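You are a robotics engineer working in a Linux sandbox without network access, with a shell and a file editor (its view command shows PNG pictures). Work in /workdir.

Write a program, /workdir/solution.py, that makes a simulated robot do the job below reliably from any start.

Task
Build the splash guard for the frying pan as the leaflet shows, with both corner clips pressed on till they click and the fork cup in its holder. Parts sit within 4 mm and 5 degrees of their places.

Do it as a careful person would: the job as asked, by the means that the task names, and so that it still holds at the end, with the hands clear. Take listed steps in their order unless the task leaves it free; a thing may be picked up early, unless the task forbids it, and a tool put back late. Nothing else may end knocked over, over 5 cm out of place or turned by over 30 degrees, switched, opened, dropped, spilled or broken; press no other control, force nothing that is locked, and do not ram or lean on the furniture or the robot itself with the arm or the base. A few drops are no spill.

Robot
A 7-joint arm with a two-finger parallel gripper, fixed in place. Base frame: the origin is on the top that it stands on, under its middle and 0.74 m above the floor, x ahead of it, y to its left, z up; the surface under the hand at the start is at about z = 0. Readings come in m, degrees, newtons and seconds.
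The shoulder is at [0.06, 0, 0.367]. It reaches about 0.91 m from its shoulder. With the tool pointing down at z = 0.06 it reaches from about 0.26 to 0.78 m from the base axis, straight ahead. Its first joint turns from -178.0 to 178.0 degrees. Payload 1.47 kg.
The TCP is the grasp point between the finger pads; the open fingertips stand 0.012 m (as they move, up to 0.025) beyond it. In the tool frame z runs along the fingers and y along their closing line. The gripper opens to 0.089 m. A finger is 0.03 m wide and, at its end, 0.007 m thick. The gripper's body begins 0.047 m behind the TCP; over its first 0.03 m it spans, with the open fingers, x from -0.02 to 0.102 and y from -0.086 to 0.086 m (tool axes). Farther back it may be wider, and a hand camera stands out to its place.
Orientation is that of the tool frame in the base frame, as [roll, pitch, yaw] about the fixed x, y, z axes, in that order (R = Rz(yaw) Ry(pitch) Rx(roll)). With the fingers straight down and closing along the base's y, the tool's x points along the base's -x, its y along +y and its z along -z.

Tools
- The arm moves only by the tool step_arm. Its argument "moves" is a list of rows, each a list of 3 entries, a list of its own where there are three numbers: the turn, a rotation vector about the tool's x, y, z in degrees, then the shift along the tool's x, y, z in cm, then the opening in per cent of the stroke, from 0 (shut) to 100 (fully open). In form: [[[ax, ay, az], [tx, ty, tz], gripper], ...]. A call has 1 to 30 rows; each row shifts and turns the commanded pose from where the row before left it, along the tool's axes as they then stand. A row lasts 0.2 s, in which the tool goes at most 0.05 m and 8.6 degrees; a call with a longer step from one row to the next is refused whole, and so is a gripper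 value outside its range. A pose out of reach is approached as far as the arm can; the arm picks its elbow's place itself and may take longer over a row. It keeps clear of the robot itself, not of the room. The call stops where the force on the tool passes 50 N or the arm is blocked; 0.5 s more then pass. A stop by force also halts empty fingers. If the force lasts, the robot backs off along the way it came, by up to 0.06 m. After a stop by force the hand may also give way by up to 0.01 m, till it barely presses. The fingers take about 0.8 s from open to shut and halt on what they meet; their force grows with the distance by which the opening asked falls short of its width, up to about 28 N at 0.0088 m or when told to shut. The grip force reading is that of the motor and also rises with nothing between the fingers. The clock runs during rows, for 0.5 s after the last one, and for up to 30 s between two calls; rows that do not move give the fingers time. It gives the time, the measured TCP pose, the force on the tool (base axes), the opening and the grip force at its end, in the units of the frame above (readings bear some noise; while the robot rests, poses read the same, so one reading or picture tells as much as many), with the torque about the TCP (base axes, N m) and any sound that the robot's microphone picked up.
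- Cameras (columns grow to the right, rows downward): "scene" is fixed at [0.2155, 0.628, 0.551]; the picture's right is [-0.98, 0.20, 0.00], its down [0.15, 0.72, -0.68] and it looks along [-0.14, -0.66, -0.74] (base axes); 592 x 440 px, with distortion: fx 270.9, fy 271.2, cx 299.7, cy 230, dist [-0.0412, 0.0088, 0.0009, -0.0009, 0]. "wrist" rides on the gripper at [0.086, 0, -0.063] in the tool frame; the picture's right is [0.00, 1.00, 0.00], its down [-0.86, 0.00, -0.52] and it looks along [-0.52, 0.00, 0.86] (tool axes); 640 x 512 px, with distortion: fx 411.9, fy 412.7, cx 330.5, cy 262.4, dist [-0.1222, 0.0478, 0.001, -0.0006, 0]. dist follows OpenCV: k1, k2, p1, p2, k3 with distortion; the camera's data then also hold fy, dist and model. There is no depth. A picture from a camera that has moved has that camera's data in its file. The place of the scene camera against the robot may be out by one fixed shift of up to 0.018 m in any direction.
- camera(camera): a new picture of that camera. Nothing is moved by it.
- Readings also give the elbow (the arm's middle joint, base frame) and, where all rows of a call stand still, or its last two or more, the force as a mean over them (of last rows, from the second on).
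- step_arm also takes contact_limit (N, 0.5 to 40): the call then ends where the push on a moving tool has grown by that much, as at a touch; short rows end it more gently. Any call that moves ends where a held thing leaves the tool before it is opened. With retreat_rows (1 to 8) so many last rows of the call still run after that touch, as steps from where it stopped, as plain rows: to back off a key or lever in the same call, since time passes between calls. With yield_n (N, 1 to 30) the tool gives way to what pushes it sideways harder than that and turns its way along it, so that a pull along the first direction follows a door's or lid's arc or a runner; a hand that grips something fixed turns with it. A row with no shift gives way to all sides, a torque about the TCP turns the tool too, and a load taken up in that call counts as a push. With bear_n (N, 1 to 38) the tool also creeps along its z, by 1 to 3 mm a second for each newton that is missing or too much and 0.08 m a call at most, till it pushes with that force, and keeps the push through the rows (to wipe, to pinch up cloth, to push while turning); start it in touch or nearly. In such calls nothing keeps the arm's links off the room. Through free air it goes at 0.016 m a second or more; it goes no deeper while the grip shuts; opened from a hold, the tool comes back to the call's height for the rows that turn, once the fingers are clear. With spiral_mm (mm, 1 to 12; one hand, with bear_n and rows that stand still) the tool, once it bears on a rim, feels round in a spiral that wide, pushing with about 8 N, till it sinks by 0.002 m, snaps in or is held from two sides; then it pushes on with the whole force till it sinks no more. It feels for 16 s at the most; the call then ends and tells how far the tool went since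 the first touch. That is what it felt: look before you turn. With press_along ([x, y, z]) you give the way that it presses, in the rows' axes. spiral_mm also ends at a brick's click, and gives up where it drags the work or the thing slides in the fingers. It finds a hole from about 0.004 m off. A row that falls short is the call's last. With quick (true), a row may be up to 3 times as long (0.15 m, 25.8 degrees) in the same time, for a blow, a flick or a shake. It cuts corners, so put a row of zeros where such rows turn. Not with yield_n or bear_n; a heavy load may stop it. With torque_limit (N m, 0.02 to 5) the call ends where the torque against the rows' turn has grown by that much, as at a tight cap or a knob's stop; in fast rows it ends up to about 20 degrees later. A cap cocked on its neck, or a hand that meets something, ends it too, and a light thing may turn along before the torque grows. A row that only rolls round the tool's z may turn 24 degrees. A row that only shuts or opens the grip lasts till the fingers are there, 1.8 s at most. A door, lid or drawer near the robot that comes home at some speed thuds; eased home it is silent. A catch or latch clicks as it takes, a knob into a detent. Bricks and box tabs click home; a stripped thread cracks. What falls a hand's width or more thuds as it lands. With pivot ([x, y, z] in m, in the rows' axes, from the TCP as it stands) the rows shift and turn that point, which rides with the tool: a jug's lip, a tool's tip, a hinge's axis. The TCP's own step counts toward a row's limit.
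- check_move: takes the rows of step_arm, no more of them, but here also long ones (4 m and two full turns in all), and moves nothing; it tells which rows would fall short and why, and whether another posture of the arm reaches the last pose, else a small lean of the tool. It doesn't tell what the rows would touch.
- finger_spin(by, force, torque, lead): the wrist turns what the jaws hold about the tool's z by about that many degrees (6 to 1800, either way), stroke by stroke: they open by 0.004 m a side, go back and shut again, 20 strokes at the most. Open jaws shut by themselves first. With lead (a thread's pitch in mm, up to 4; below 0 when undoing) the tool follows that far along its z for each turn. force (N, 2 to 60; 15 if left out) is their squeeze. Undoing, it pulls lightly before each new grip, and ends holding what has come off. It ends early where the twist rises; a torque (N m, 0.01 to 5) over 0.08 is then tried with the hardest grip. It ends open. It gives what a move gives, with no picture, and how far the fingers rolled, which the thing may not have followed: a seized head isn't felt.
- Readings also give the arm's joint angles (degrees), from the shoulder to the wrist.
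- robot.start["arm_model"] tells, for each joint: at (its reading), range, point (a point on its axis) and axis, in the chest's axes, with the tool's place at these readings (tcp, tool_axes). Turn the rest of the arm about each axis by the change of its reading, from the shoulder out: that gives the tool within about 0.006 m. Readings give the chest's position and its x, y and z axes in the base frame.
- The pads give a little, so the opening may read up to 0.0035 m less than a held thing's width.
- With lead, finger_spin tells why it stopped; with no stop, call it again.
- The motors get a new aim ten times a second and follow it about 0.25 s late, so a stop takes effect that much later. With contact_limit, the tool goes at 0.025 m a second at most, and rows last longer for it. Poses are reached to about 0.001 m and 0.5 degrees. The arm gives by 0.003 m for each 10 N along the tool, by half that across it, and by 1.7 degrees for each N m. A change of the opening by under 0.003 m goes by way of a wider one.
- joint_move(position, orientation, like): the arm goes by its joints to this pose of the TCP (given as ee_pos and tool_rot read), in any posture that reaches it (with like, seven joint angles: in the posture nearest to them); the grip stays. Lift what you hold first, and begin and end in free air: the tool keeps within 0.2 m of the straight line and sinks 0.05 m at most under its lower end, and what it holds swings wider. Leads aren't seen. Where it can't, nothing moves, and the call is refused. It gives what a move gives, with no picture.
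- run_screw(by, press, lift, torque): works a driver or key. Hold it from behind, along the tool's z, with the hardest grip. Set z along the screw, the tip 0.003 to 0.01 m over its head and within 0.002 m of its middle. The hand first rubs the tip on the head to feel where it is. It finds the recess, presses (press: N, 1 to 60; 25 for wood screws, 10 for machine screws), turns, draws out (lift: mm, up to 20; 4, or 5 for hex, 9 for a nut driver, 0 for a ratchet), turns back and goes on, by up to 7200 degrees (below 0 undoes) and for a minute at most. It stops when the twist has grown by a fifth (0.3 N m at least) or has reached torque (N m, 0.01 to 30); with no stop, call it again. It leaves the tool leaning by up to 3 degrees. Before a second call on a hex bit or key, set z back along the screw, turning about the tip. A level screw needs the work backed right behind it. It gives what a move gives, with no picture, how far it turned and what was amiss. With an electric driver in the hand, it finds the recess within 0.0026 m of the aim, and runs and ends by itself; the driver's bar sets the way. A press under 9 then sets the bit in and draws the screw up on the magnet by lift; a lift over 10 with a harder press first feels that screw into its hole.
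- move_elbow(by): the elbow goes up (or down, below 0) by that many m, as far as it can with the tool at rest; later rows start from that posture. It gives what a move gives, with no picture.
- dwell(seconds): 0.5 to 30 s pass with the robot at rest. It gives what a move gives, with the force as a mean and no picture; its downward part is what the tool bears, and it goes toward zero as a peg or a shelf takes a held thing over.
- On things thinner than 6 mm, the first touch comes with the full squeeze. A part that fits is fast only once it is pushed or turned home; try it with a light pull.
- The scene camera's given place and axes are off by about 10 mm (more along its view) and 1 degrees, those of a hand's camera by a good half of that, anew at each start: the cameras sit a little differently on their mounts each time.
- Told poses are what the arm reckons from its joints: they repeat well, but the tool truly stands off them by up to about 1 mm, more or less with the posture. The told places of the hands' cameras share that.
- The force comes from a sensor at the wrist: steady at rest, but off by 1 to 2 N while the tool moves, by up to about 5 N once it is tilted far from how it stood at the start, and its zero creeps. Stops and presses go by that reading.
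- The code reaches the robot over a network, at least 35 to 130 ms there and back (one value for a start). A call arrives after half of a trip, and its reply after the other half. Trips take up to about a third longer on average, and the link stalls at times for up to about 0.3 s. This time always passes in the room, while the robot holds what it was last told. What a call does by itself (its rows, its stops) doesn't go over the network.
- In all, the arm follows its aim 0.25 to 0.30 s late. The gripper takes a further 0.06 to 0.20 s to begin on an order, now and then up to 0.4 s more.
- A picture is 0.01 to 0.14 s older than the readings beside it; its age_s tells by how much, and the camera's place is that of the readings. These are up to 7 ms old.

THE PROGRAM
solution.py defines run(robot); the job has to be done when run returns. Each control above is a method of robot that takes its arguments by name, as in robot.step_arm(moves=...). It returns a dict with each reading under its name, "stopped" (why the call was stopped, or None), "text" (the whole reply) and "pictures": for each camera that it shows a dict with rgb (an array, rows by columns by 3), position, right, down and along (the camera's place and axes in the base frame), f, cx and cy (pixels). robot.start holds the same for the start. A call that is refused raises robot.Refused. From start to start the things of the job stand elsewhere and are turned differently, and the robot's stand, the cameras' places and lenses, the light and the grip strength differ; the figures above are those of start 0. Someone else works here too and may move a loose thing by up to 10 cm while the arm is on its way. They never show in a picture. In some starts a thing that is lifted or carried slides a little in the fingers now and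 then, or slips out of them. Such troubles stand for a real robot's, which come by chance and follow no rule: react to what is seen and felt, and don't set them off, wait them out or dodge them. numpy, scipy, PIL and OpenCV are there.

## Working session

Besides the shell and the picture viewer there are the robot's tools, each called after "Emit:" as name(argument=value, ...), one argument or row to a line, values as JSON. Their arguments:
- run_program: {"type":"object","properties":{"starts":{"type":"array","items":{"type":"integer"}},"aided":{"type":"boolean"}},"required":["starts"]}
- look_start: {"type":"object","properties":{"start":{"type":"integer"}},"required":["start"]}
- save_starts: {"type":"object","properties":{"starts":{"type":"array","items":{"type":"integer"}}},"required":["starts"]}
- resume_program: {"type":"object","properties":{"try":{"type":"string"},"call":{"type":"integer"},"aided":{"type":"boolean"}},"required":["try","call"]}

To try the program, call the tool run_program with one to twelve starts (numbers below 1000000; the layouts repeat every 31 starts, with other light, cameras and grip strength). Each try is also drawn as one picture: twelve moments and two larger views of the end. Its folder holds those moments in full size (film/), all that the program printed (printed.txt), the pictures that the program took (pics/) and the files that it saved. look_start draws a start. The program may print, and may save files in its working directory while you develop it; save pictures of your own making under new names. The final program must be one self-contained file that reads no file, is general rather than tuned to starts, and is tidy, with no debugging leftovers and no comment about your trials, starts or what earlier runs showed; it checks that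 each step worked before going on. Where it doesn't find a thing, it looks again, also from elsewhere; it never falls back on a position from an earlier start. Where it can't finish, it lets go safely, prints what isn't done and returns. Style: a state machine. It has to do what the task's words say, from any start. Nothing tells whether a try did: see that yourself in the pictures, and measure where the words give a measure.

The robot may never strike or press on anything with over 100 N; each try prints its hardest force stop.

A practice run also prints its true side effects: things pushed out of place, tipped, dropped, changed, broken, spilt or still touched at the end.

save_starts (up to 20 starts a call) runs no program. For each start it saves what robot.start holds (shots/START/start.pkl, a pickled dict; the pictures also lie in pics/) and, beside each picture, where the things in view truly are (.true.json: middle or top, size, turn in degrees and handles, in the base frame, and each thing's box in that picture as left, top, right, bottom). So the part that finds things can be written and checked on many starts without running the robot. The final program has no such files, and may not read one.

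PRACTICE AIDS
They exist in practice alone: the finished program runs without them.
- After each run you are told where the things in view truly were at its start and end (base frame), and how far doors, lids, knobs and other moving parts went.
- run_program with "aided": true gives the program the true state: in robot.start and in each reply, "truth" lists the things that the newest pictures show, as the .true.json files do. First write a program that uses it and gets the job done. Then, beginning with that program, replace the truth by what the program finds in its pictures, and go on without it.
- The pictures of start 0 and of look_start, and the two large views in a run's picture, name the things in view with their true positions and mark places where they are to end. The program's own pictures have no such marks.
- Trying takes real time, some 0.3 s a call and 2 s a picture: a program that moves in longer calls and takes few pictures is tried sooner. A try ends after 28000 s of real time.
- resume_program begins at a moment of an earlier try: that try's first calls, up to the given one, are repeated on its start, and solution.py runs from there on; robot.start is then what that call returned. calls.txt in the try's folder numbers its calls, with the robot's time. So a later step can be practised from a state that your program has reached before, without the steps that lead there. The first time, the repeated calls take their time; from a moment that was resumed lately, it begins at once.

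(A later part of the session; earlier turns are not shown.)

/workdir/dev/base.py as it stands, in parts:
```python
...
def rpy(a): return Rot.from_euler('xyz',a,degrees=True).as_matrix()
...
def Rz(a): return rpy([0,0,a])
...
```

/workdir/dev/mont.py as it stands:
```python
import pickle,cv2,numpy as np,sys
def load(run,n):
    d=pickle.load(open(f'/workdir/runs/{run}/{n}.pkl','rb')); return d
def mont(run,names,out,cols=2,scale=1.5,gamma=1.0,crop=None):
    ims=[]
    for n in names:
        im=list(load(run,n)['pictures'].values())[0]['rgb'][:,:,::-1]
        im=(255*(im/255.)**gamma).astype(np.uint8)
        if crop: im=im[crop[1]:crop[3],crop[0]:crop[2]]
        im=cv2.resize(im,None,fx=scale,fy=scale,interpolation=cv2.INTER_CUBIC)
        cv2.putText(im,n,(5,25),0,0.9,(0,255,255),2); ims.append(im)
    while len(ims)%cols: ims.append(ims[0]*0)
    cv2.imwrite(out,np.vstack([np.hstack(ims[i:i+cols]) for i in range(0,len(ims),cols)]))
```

View /workdir/pics/m0.png

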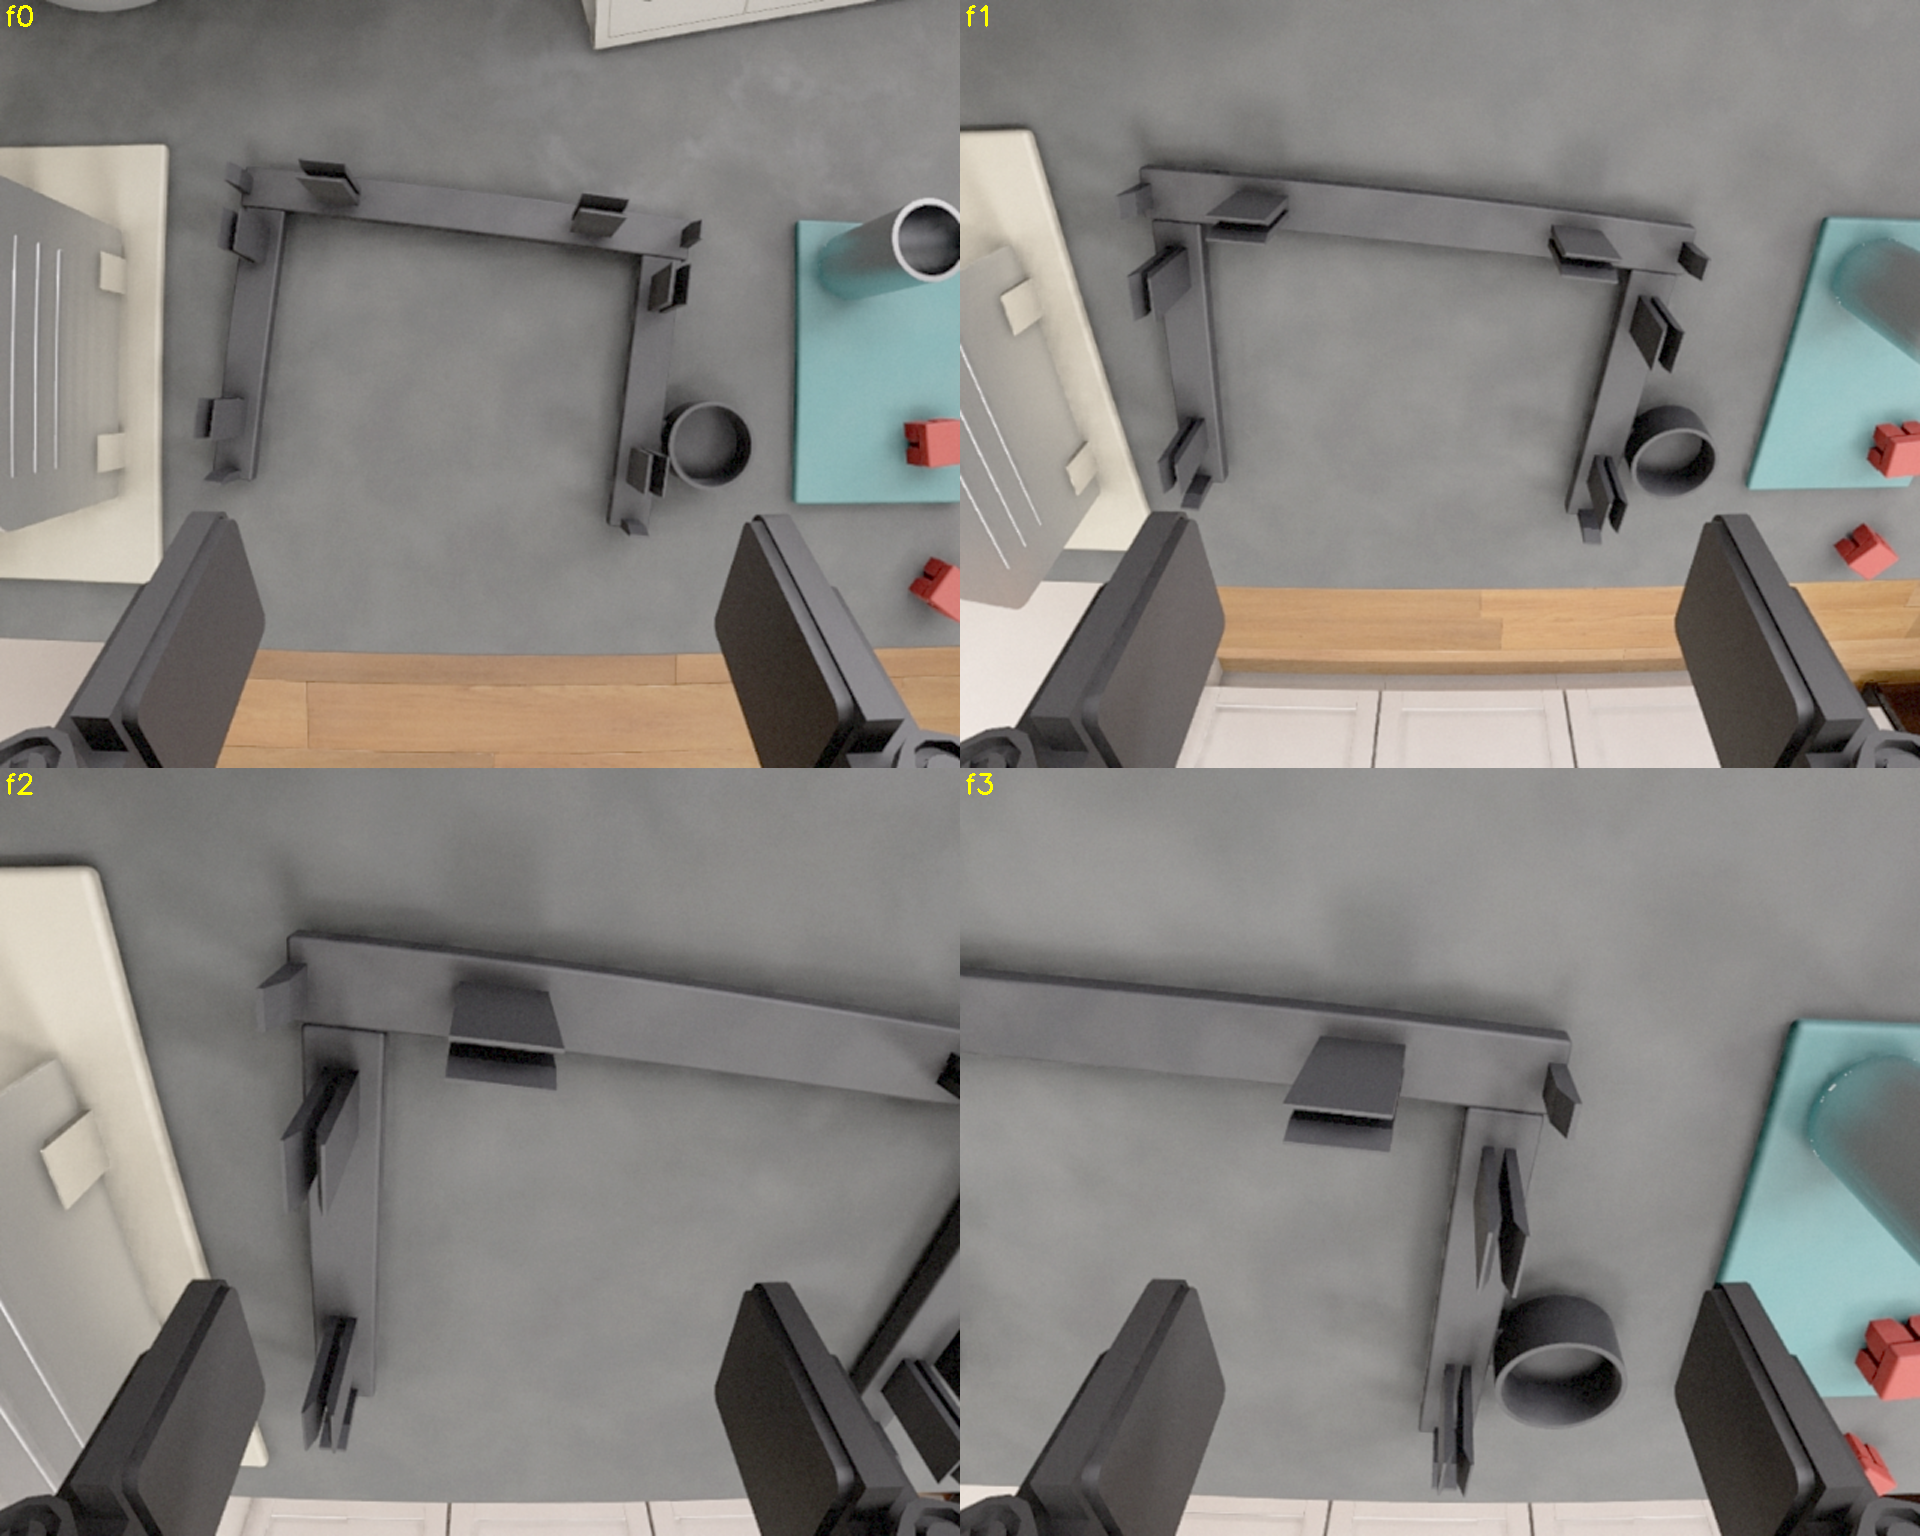

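View /workdir/pics/m1.png

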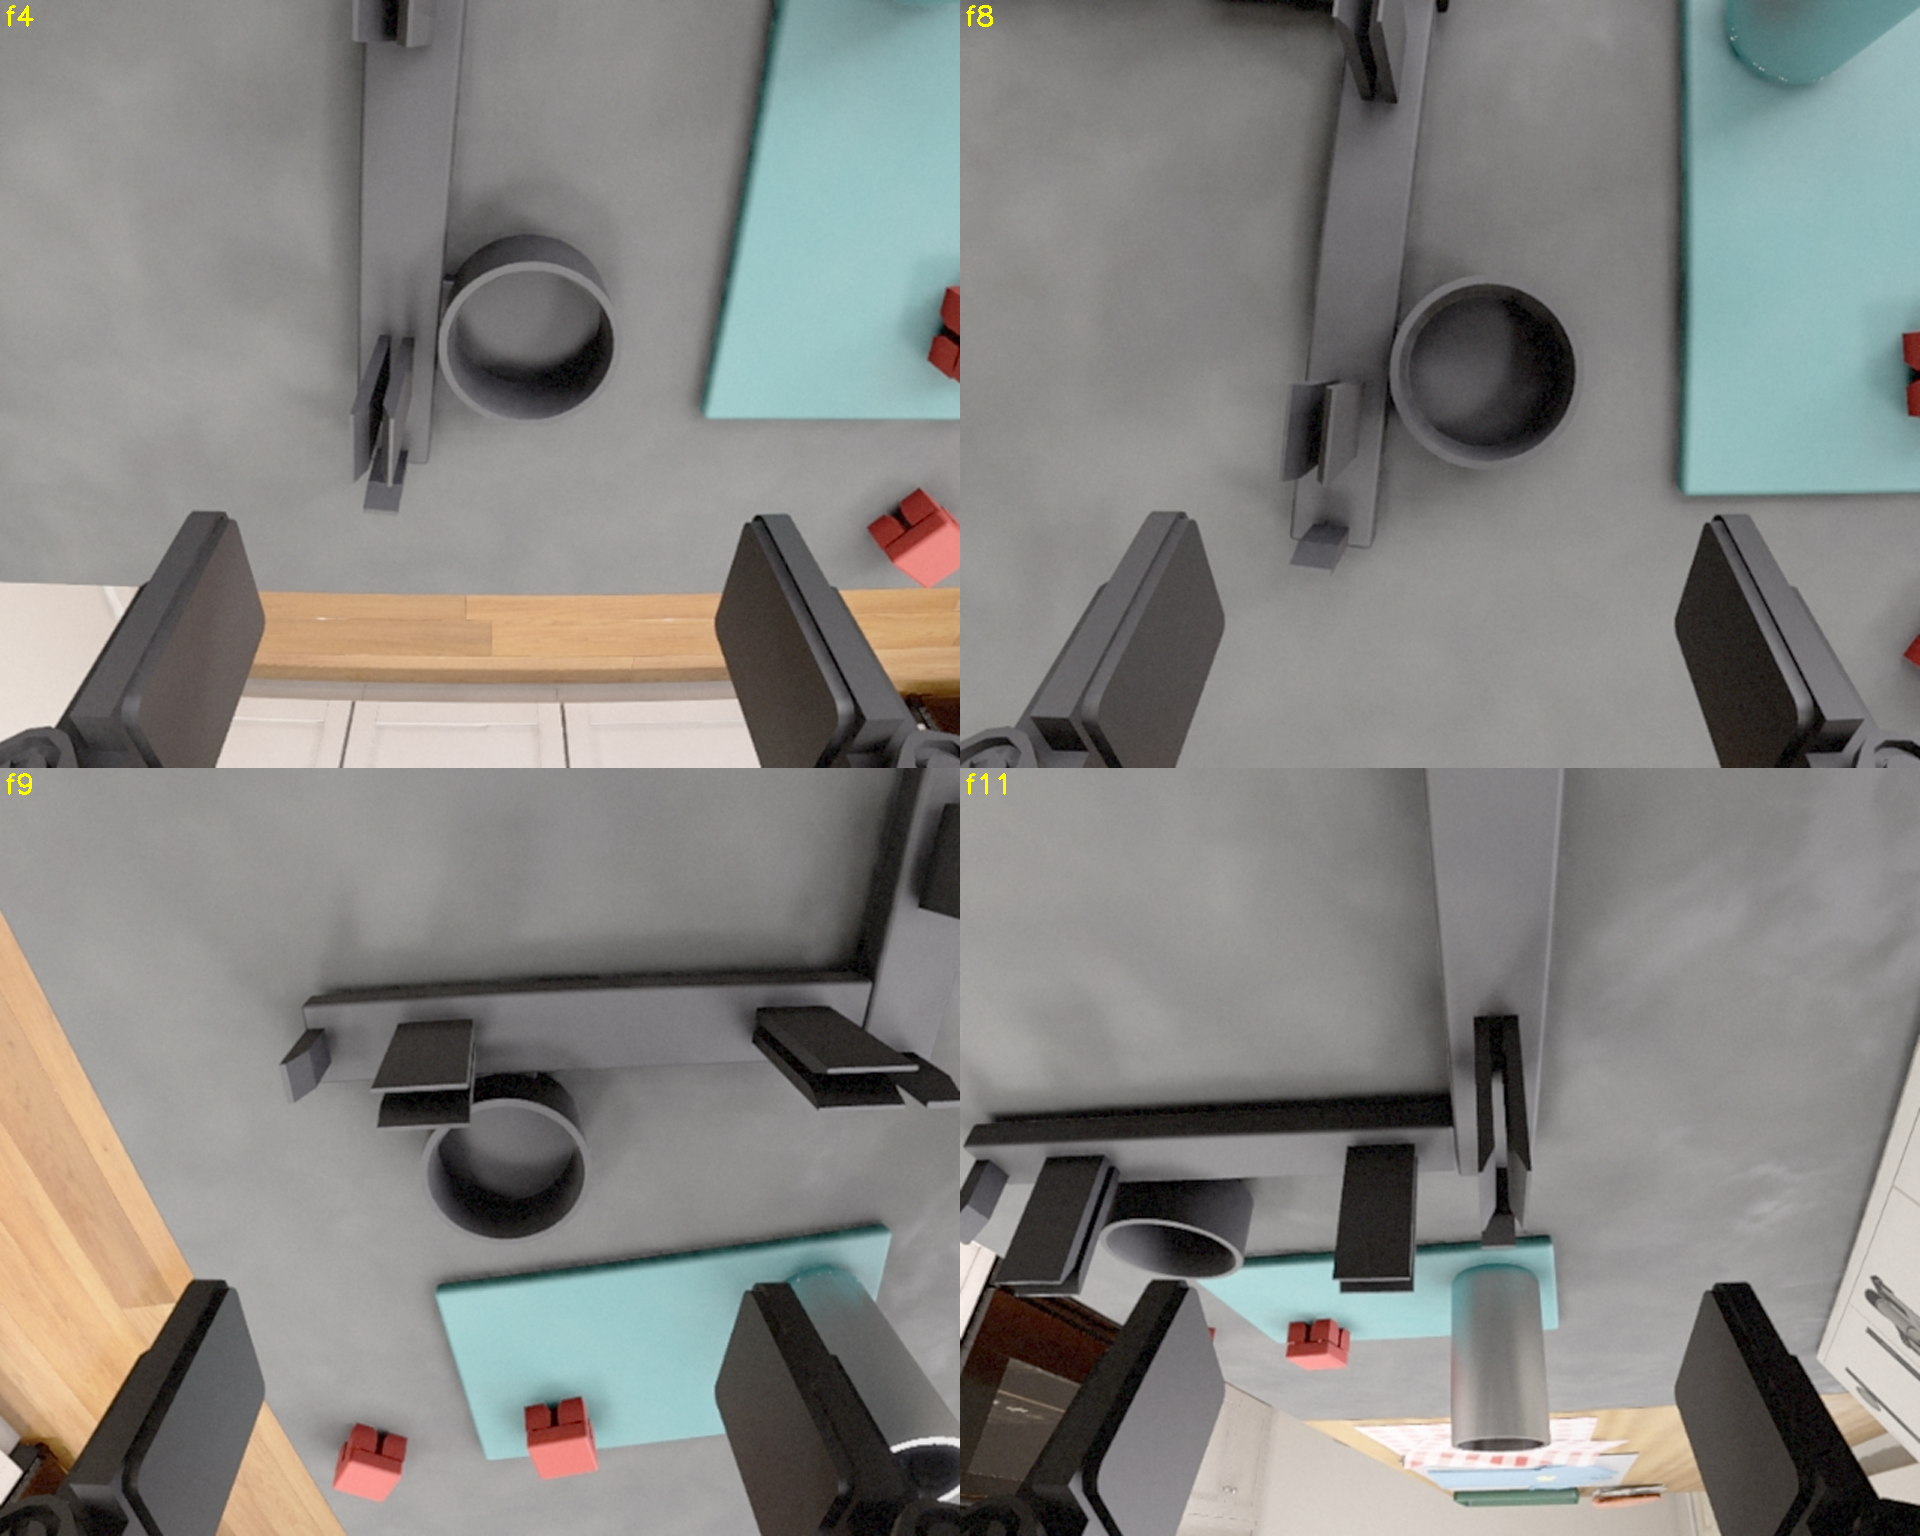

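View /workdir/pics/m2.png

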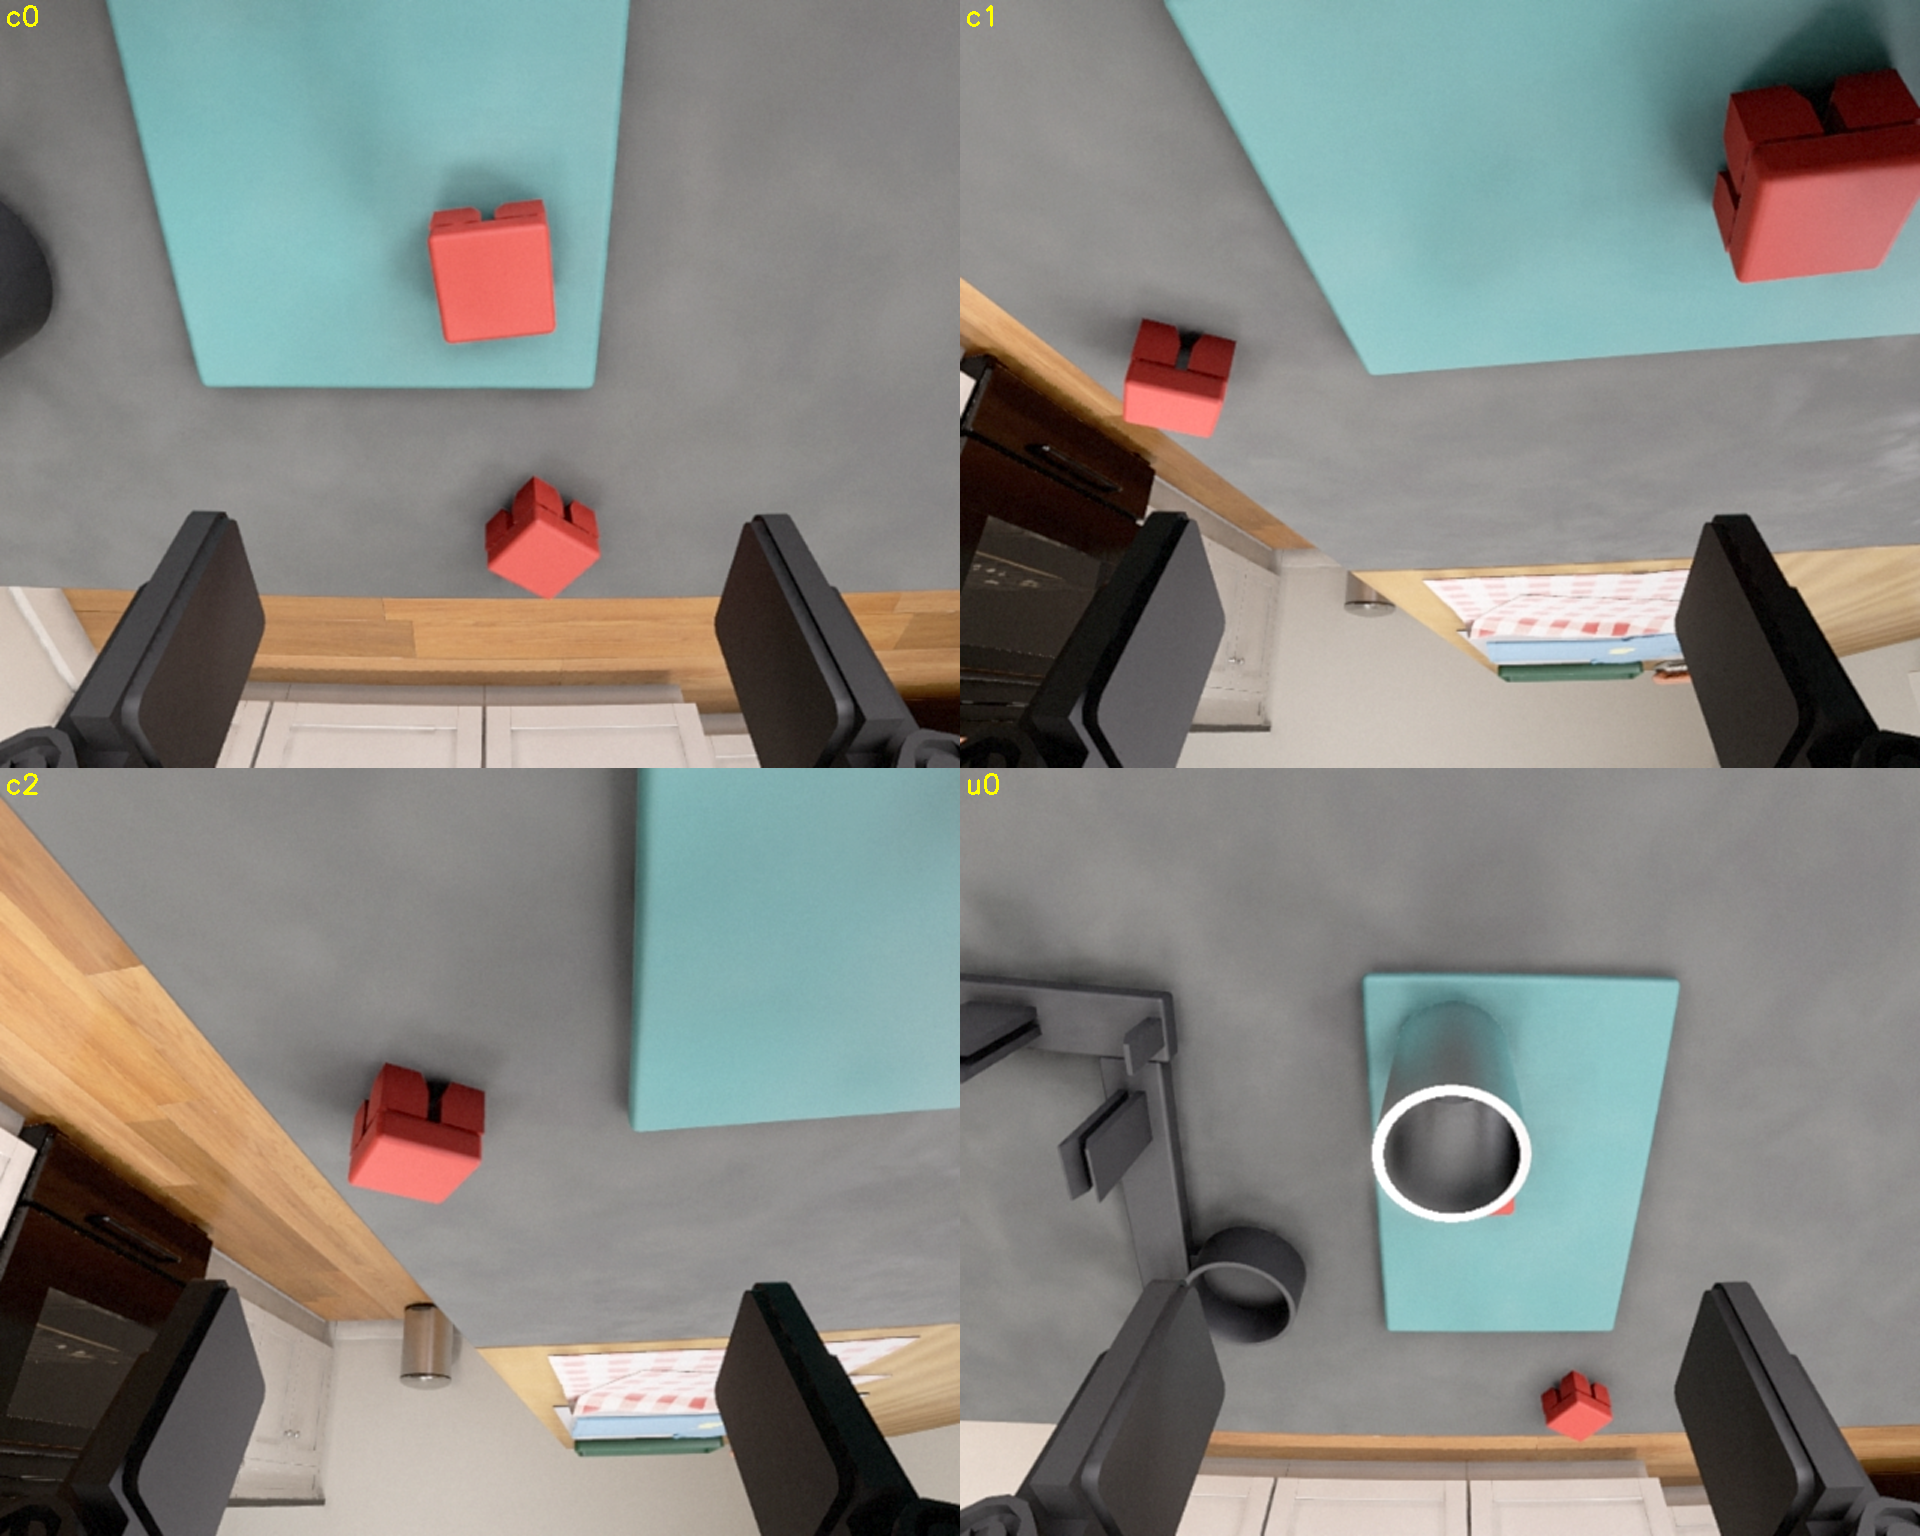

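View /workdir/pics/m3.png

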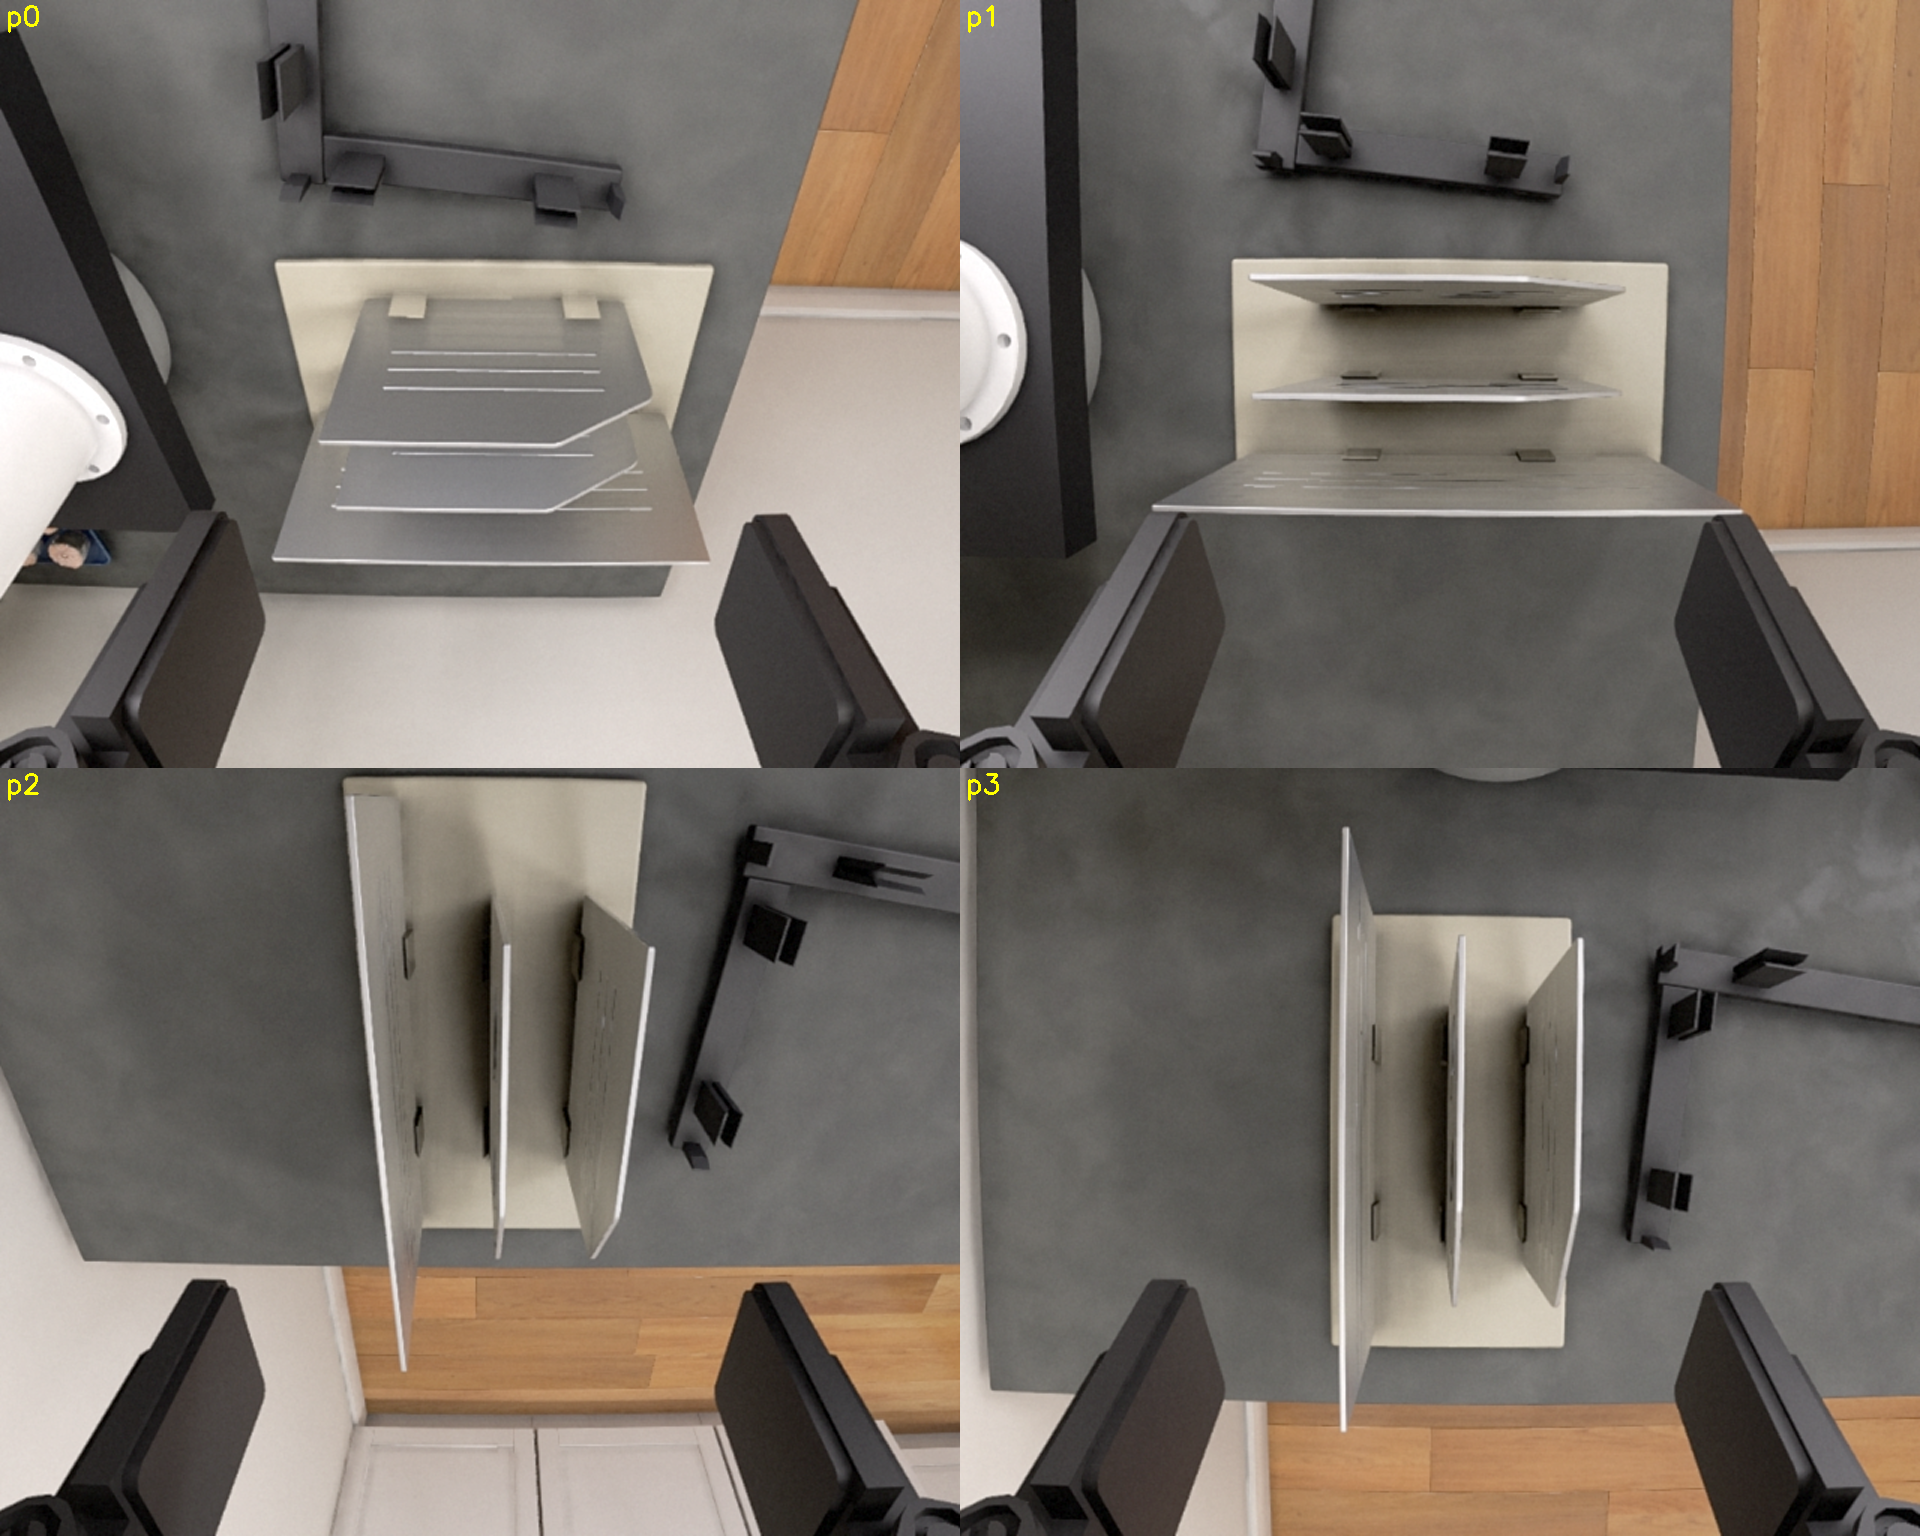

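```bash
cd /workdir; python3 - <<'E'
import pickle,numpy as np
np.set_printoptions(precision=4,suppress=True,linewidth=200)
exec(open('dev/base.py').read())
for s in range(0,31,3):
    d=pickle.load(open(f'shots/{s}/start.pkl','rb'))
    w=d['pictures']['wrist']; c=d['pictures']['scene']
    R=rpy(d['tool_rot']);p=np.array(d['ee_pos'])
    print(s,w['f'],w['fy'],w['cx'],w['cy'],w['dist'],R.T@(w['position']-p),R.T@w['along'],R.T@w['right'],c['f'],c['cx'])
d=pickle.load(open('runs/005_start1/f0.pkl','rb'))
print(d['truth'])
print(d['text'], d['taken'])
E
cat > dev/ortho.py <<'E'
import numpy as np,cv2
def proj(pic,P):
    Rc=np.array([pic['right'],pic['down'],pic['along']])
    q=(P-pic['position'])@Rc.T
    x=q[...,0]/q[...,2];y=q[...,1]/q[...,2];r2=x*x+y*y
    k1,k2,p1,p2,k3=pic['dist'];f=1+k1*r2+k2*r2*r2
    return np.stack([pic['f']*(x*f+2*p1*x*y+p2*(r2+2*x*x))+pic['cx'],pic['fy']*(y*f+p1*(r2+2*y*y)+2*p2*x*y)+pic['cy']],-1)
E
python3 - <<'E'
import sys; sys.path.insert(0,'/workdir/dev')
from mont import *; from ortho import *; from base import *
pic=load('005_start1','f0')['pictures']['wrist']
X,Y=np.meshgrid(np.arange(-0.13,0.13,0.00025),np.arange(-0.2,0.2,0.00025),indexing='ij')
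P=np.stack([X,Y,X*0+0.008],-1)@Rz(-6).T+[0.357,0.285,0]
uv=proj(pic,P).astype(np.float32)
im=cv2.remap(pic['rgb'][:,:,::-1],uv[...,0],uv[...,1],cv2.INTER_CUBIC)
im=(255*(im/255.)**.6).astype(np.uint8)
for i in range(0,im.shape[0],40): im[i,:12]=(0,0,255); cv2.putText(im,'%d'%round(X[i,0]*1000),(14,i+4),0,0.4,(0,255,255))
for j in range(0,im.shape[1],40): im[:12,j]=(0,0,255); cv2.putText(im,'%d'%round(Y[0,j]*1000),(j-12,24),0,0.35,(0,255,255))
cv2.imwrite('/workdir/pics/o.png',im)
E
```

```text
0 411.9 412.7 330.5 262.4 [-0.1222  0.0478  0.001  -0.0006  0.    ] [ 0.0874 -0.0004 -0.0632] [-0.518   0.0004  0.8554] [-0.0004  1.     -0.0006] 270.9 299.7
3 411.9 412.7 330.5 262.4 [-0.1222  0.0478  0.001  -0.0006  0.    ] [ 0.0854 -0.0005 -0.0637] [-0.5151  0.0001  0.8572] [0.0004 1.     0.0001] 280.9 299.7
6 411.9 412.7 330.5 262.4 [-0.1222  0.0478  0.001  -0.0006  0.    ] [ 0.0857 -0.001  -0.0635] [-0.5171  0.0012  0.856 ] [-0.0006  1.     -0.0017] 217.3 299.7
9 411.9 412.7 330.5 262.4 [-0.1222  0.0478  0.001  -0.0006  0.    ] [ 0.0857 -0.0004 -0.0634] [-0.5179 -0.0015  0.8555] [-0.0016  1.      0.0009] 286.0 299.7
12 411.9 412.7 330.5 262.4 [-0.1222  0.0478  0.001  -0.0006  0.    ] [ 0.0854 -0.0002 -0.0636] [-0.5176 -0.0004  0.8556] [-0.0003  1.      0.0004] 279.6 299.7
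15 411.9 412.7 330.5 262.4 [-0.1222  0.0478  0.001  -0.0006  0.    ] [ 0.0857 -0.0005 -0.0634] [-0.5179 -0.0016  0.8554] [0.001  1.     0.0025] 217.3 299.7
18 411.9 412.7 330.5 262.4 [-0.1222  0.0478  0.001  -0.0006  0.    ] [ 0.0865 -0.0007 -0.0634] [-0.5186 -0.0011  0.855 ] [-0.0009  1.      0.0008] 252.8 299.7
21 411.9 412.7 330.5 262.4 [-0.1222  0.0478  0.001  -0.0006  0.    ] [ 0.0871  0.0008 -0.0635] [-0.5174  0.      0.8557] [0.0002 1.     0.0001] 327.0 299.7
24 411.9 412.7 330.5 262.4 [-0.1222  0.0478  0.001  -0.0006  0.    ] [ 0.0859 -0.0013 -0.0636] [-0.519   0.0001  0.8548] [-0.0014  1.     -0.001 ] 244.7 299.7
27 411.9 412.7 330.5 262.4 [-0.1222  0.0478  0.001  -0.0006  0.    ] [ 0.0873  0.0005 -0.0634] [-0.5171  0.0008  0.8559] [ 0.      1.     -0.0009] 305.9 299.7
30 411.9 412.7 330.5 262.4 [-0.1222  0.0478  0.001  -0.0006  0.    ] [ 0.0853  0.0004 -0.0634] [-0.5168  0.0003  0.856 ] [0.0009 1.     0.0002] 259.4 299.7
[{'name': 'splash guard foot', 'centre': [0.357, 0.285, 0.033], 'size': [0.361, 0.212, 0.066], 'yaw': 84.0, 'tilt': 0, 'foot_top_z': [0.0, 0.066]}, {'name': 'wide guard panel', 'centre': [0.367, -0.083, 0.083], 'size': [0.29, 0.003, 0.15], 'yaw': 0.0, 'tilt': 2, 'foot_top_z': [0.008, 0.158]}, {'name': 'guard wing', 'centre': [0.367, -0.028, 0.083], 'size': [0.188, 0.003, 0.15], 'yaw': 180.0, 'tilt': 2, 'foot_top_z': [0.008, 0.158]}, {'name': 'guard wing', 'centre': [0.367, 0.027, 0.083], 'size': [0.188, 0.003, 0.15], 'yaw': 180.0, 'tilt': 2, 'foot_top_z': [0.008, 0.158]}, {'name': 'fork cup', 'centre': [0.293, 0.537, 0.051], 'size': [0.048, 0.048, 0.085], 'yaw': -56.0, 'tilt': 0, 'foot_top_z': [0.008, 0.093]}, {'name': 'corner clip', 'centre': [0.521, 0.616, 0.012], 'size': [0.03, 0.03, 0.024], 'yaw': 144.0, 'tilt': 0, 'foot_top_z': [0.0, 0.024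]}, {'name': 'corner clip', 'centre': [0.415, 0.597, 0.02], 'size': [0.03, 0.03, 0.024], 'yaw': 97.0, 'tilt': 0, 'foot_top_z': [0.008, 0.032]}, {'name': 'teal clip board', 'centre': [0.36, 0.565, 0.004], 'size': [0.13, 0.2, 0.008], 'yaw': 90.0, 'tilt': 0, 'foot_top_z': [0.0, 0.008]}]
taken 
```

View /workdir/pics/o.png

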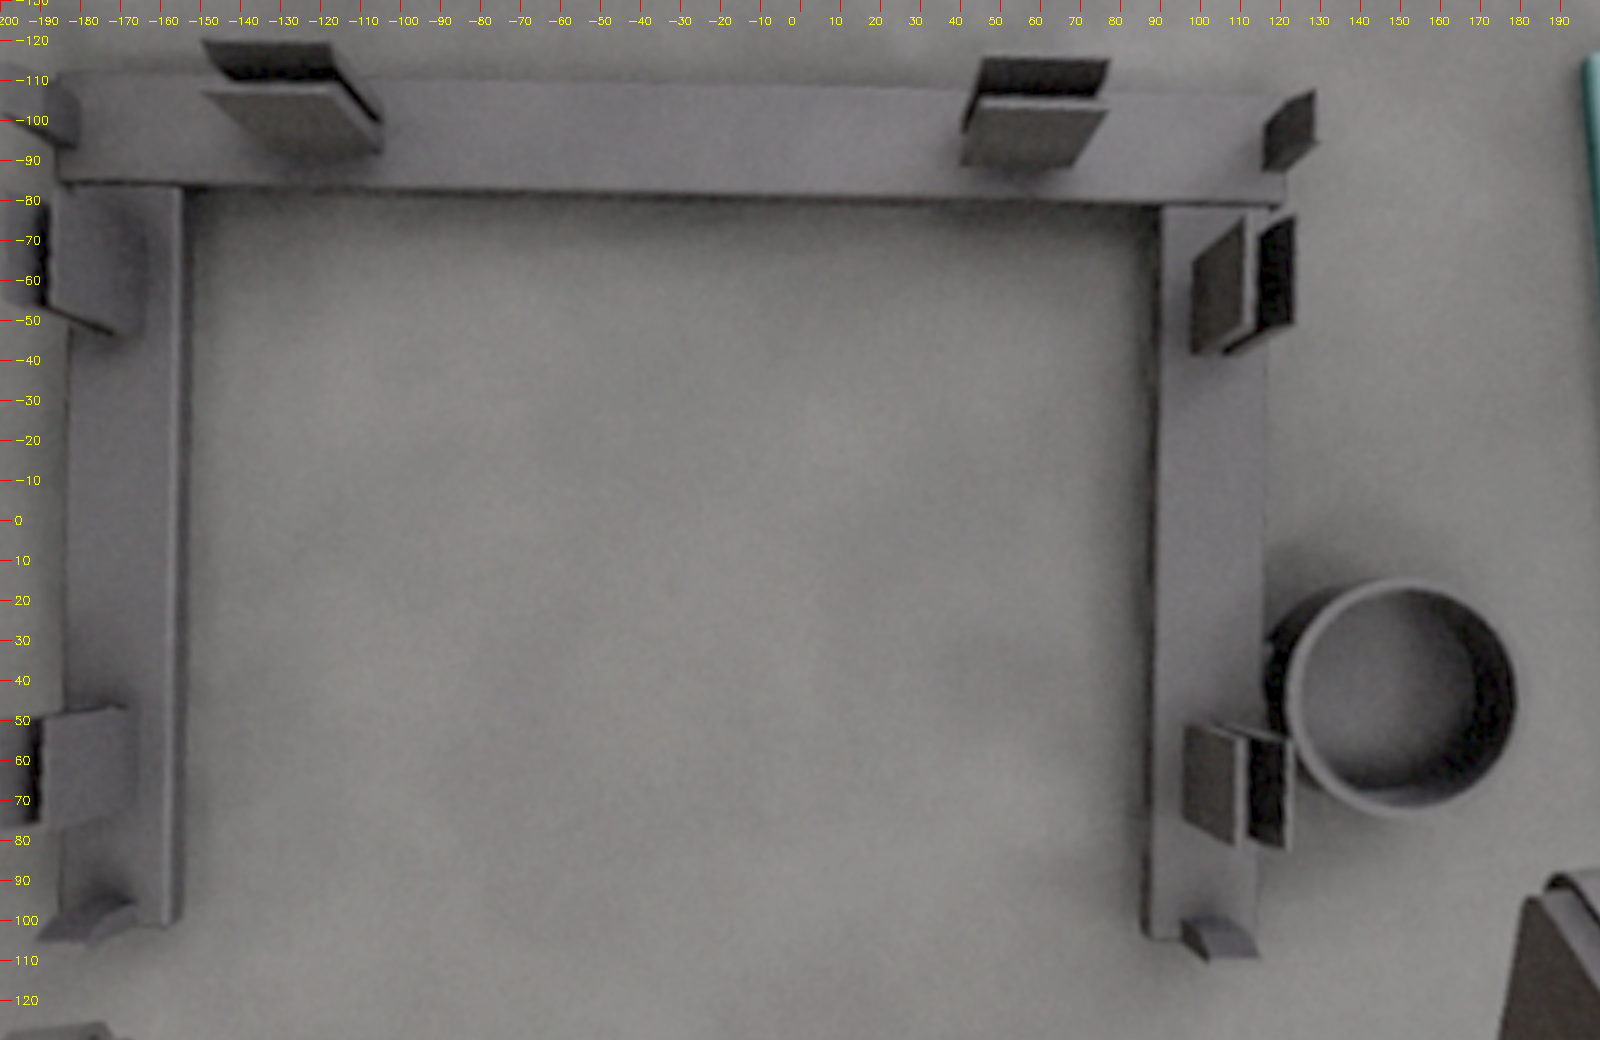

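```bash
cd /workdir; python3 - <<'E'
import sys; sys.path.insert(0,'/workdir/dev')
from mont import *; from base import *
np.set_printoptions(precision=4,suppress=True,linewidth=200)
am=pickle.load(open('shots/1/start.pkl','rb'))['arm_model']
def fk(q):
    R=np.eye(3);t=np.zeros(3)
    for i in range(7):
        Ri=Rot.from_rotvec(np.array(am['axis'][i])*np.radians(q[i]-am['at'][i])).as_matrix()
        c=np.array(am['point'][i]); t=t+R@(c-Ri@c); R=R@Ri
    return R@am['tcp']+t+[0,0,0.367], R@np.array(am['tool_axes']).T
for n in ['f%d'%i for i in range(12)]+['c0','c1','c2','u0','p0','p1','p2','p3','p4']:
    d=load('005_start1',n); w=d['pictures']['wrist']; a=d['arm']
    R=rpy(a['tool_rot']);p=np.array(a['ee_pos'])
    pf,Rf=fk(a['joint angles'])
    print(n,R.T@(w['position']-p),R.T@w['along'],R.T@w['right'],'|',(pf-p)*1000,Rf.T@(w['position']-pf))
print(am)
E
```

```text
f0 [ 0.0853 -0.0001 -0.0641] [-0.5163 -0.002   0.8564] [-0.0026  1.      0.0008] | [ 0.0644 -0.1642  0.2738] [ 0.0852  0.0001 -0.0638]
f1 [ 0.0854  0.0004 -0.0632] [-0.5188 -0.0018  0.855 ] [0.0032 1.     0.0041] | [-0.0588  0.1205  0.0962] [ 0.0853  0.0004 -0.0631]
f2 [ 0.0849  0.0001 -0.0635] [-0.5177 -0.0016  0.8555] [-0.0009  1.      0.0012] | [0.106  0.1183 0.1295] [ 0.0849 -0.0001 -0.0635]
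f3 [ 0.0851 -0.0002 -0.0633] [-0.5169 -0.0014  0.8561] [-0.0013  1.      0.0009] | [ 0.2152 -0.2833  0.1645] [ 0.0853 -0.0001 -0.0632]
f4 [ 0.0847 -0.0002 -0.0637] [-0.517  -0.0012  0.856 ] [-0.0017  1.      0.0004] | [ 0.1005 -0.3022 -0.3852] [ 0.0849  0.     -0.064 ]
f5 [ 0.0849  0.0002 -0.0636] [-0.5161 -0.0016  0.8565] [0.0001 1.     0.0019] | [0.3505 0.0249 0.2148] [ 0.0853  0.0001 -0.0633]
f6 [ 0.0849 -0.0003 -0.0635] [-0.5147 -0.001   0.8573] [-0.0007  1.      0.0007] | [ 0.0982 -0.1477  0.0483] [ 0.0849 -0.0001 -0.0635]
f7 [ 0.0859  0.0006 -0.0645] [-0.5175  0.0027  0.8556] [ 0.0021  1.     -0.0019] | [ 0.4511 -0.77   -0.5928] [ 0.0866  0.0012 -0.0647]
f8 [ 0.0849  0.0001 -0.0637] [-0.517  -0.0013  0.856 ] [-0.0002  1.      0.0012] | [-0.0214  0.8696  0.5238] [ 0.0846 -0.0005 -0.0632]
f9 [ 0.086  -0.0012 -0.0635] [-0.5157 -0.0007  0.8567] [-0.0015  1.     -0.0001] | [ 0.5818 -0.0912  0.1786] [ 0.086  -0.0007 -0.0634]
f10 [ 0.0861 -0.0012 -0.0634] [-0.5154  0.0021  0.857 ] [ 0.001   0.9999 -0.0018] | [0.1997 0.1186 0.0304] [ 0.0863 -0.001  -0.0634]
f11 [ 0.0857 -0.0016 -0.0633] [-0.5159 -0.0004  0.8568] [-0.0005  1.      0.0003] | [-0.0577  0.2859  0.188 ] [ 0.086  -0.0016 -0.0633]
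c0 [ 0.0857  0.0005 -0.0631] [-0.5164 -0.0011  0.8563] [0.0008 1.     0.0017] | [-0.1731  0.2019  0.3202] [ 0.0855  0.0003 -0.0628]
c1 [ 0.0861 -0.0013 -0.0632] [-0.5164  0.0006  0.8563] [-0.0004  1.     -0.001 ] | [ 0.6203 -0.404  -0.1912] [ 0.0858 -0.0006 -0.0632]
c2 [ 0.085  -0.0014 -0.0638] [-0.5188 -0.0022  0.855 ] [-0.0014  1.      0.0019] | [-0.3128  0.4056  0.1476] [ 0.0853 -0.0016 -0.0639]
u0 [ 0.0853 -0.0002 -0.0633] [-0.5167 -0.0002  0.8562] [0.0014 1.     0.0011] | [0.2375 0.078  0.1828] [ 0.0855 -0.0003 -0.0632]
p0 [ 0.0859  0.0017 -0.0633] [-0.52   -0.0028  0.8542] [-0.0011  1.      0.0027] | [-0.0387 -0.0871 -0.1345] [ 0.086   0.0018 -0.0634]
p1 [ 0.0859  0.0014 -0.0635] [-0.5201 -0.0015  0.8541] [-0.0021  1.      0.0003] | [ 0.3596 -0.4303 -0.3387] [ 0.0864  0.0009 -0.0638]
p2 [ 0.0852  0.0002 -0.0635] [-0.5169 -0.0005  0.8561] [-0.0004  1.      0.0004] | [-0.1211  0.4398  0.0473] [ 0.0851  0.0001 -0.0634]
p3 [ 0.0852  0.0001 -0.0636] [-0.5184 -0.0016  0.8552] [-0.0008  1.      0.0014] | [ 0.2246 -0.0607  0.2487] [ 0.0852 -0.     -0.0634]
p4 [ 0.0852  0.001  -0.0636] [-0.5166 -0.0014  0.8563] [-0.0023  1.      0.0002] | [ 0.1415  0.1308 -0.0518] [ 0.0853  0.0008 -0.0635]
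{'at': [46.48, -8.45, 6.14, 128.49, 1.03, 59.96, -127.9], 'range': [[-175.0, 175.0], [-116.0, 118.0], [-175.0, 175.0], [-3.0, 181.0], [-175.0, 175.0], [-95.0, 178.0], [-175.0, 175.0]], 'point': [[0.06, 0.0, 0.0], [0.06, 0.0, 0.0], [0.0303, -0.0312, 0.2899], [0.0618, 0.0101, 0.2975], [0.2669, 0.2752, 0.1929], [0.2669, 0.2752, 0.1929], [0.3136, 0.3351, 0.0959]], 'axis': [[0.0, 0.0, 1.0], [-0.7252, 0.6886, 0.0], [-0.1012, -0.1066, 0.9891], [-0.7939, 0.6079, -0.0157], [0.5323, 0.6822, -0.5012], [-0.7885, 0.6151, -0.0001], [-0.0003, -0.0006, -1.0]], 'slides': [False, False, False, False, False, False, False], 'tcp': [0.3136, 0.335, -0.0539], 'tool_axes': [[-1.0, 0.001, 0.0003], [0.001, 1.0, -0.0006], [-0.0003, -0.0006, -1.0]]}
```

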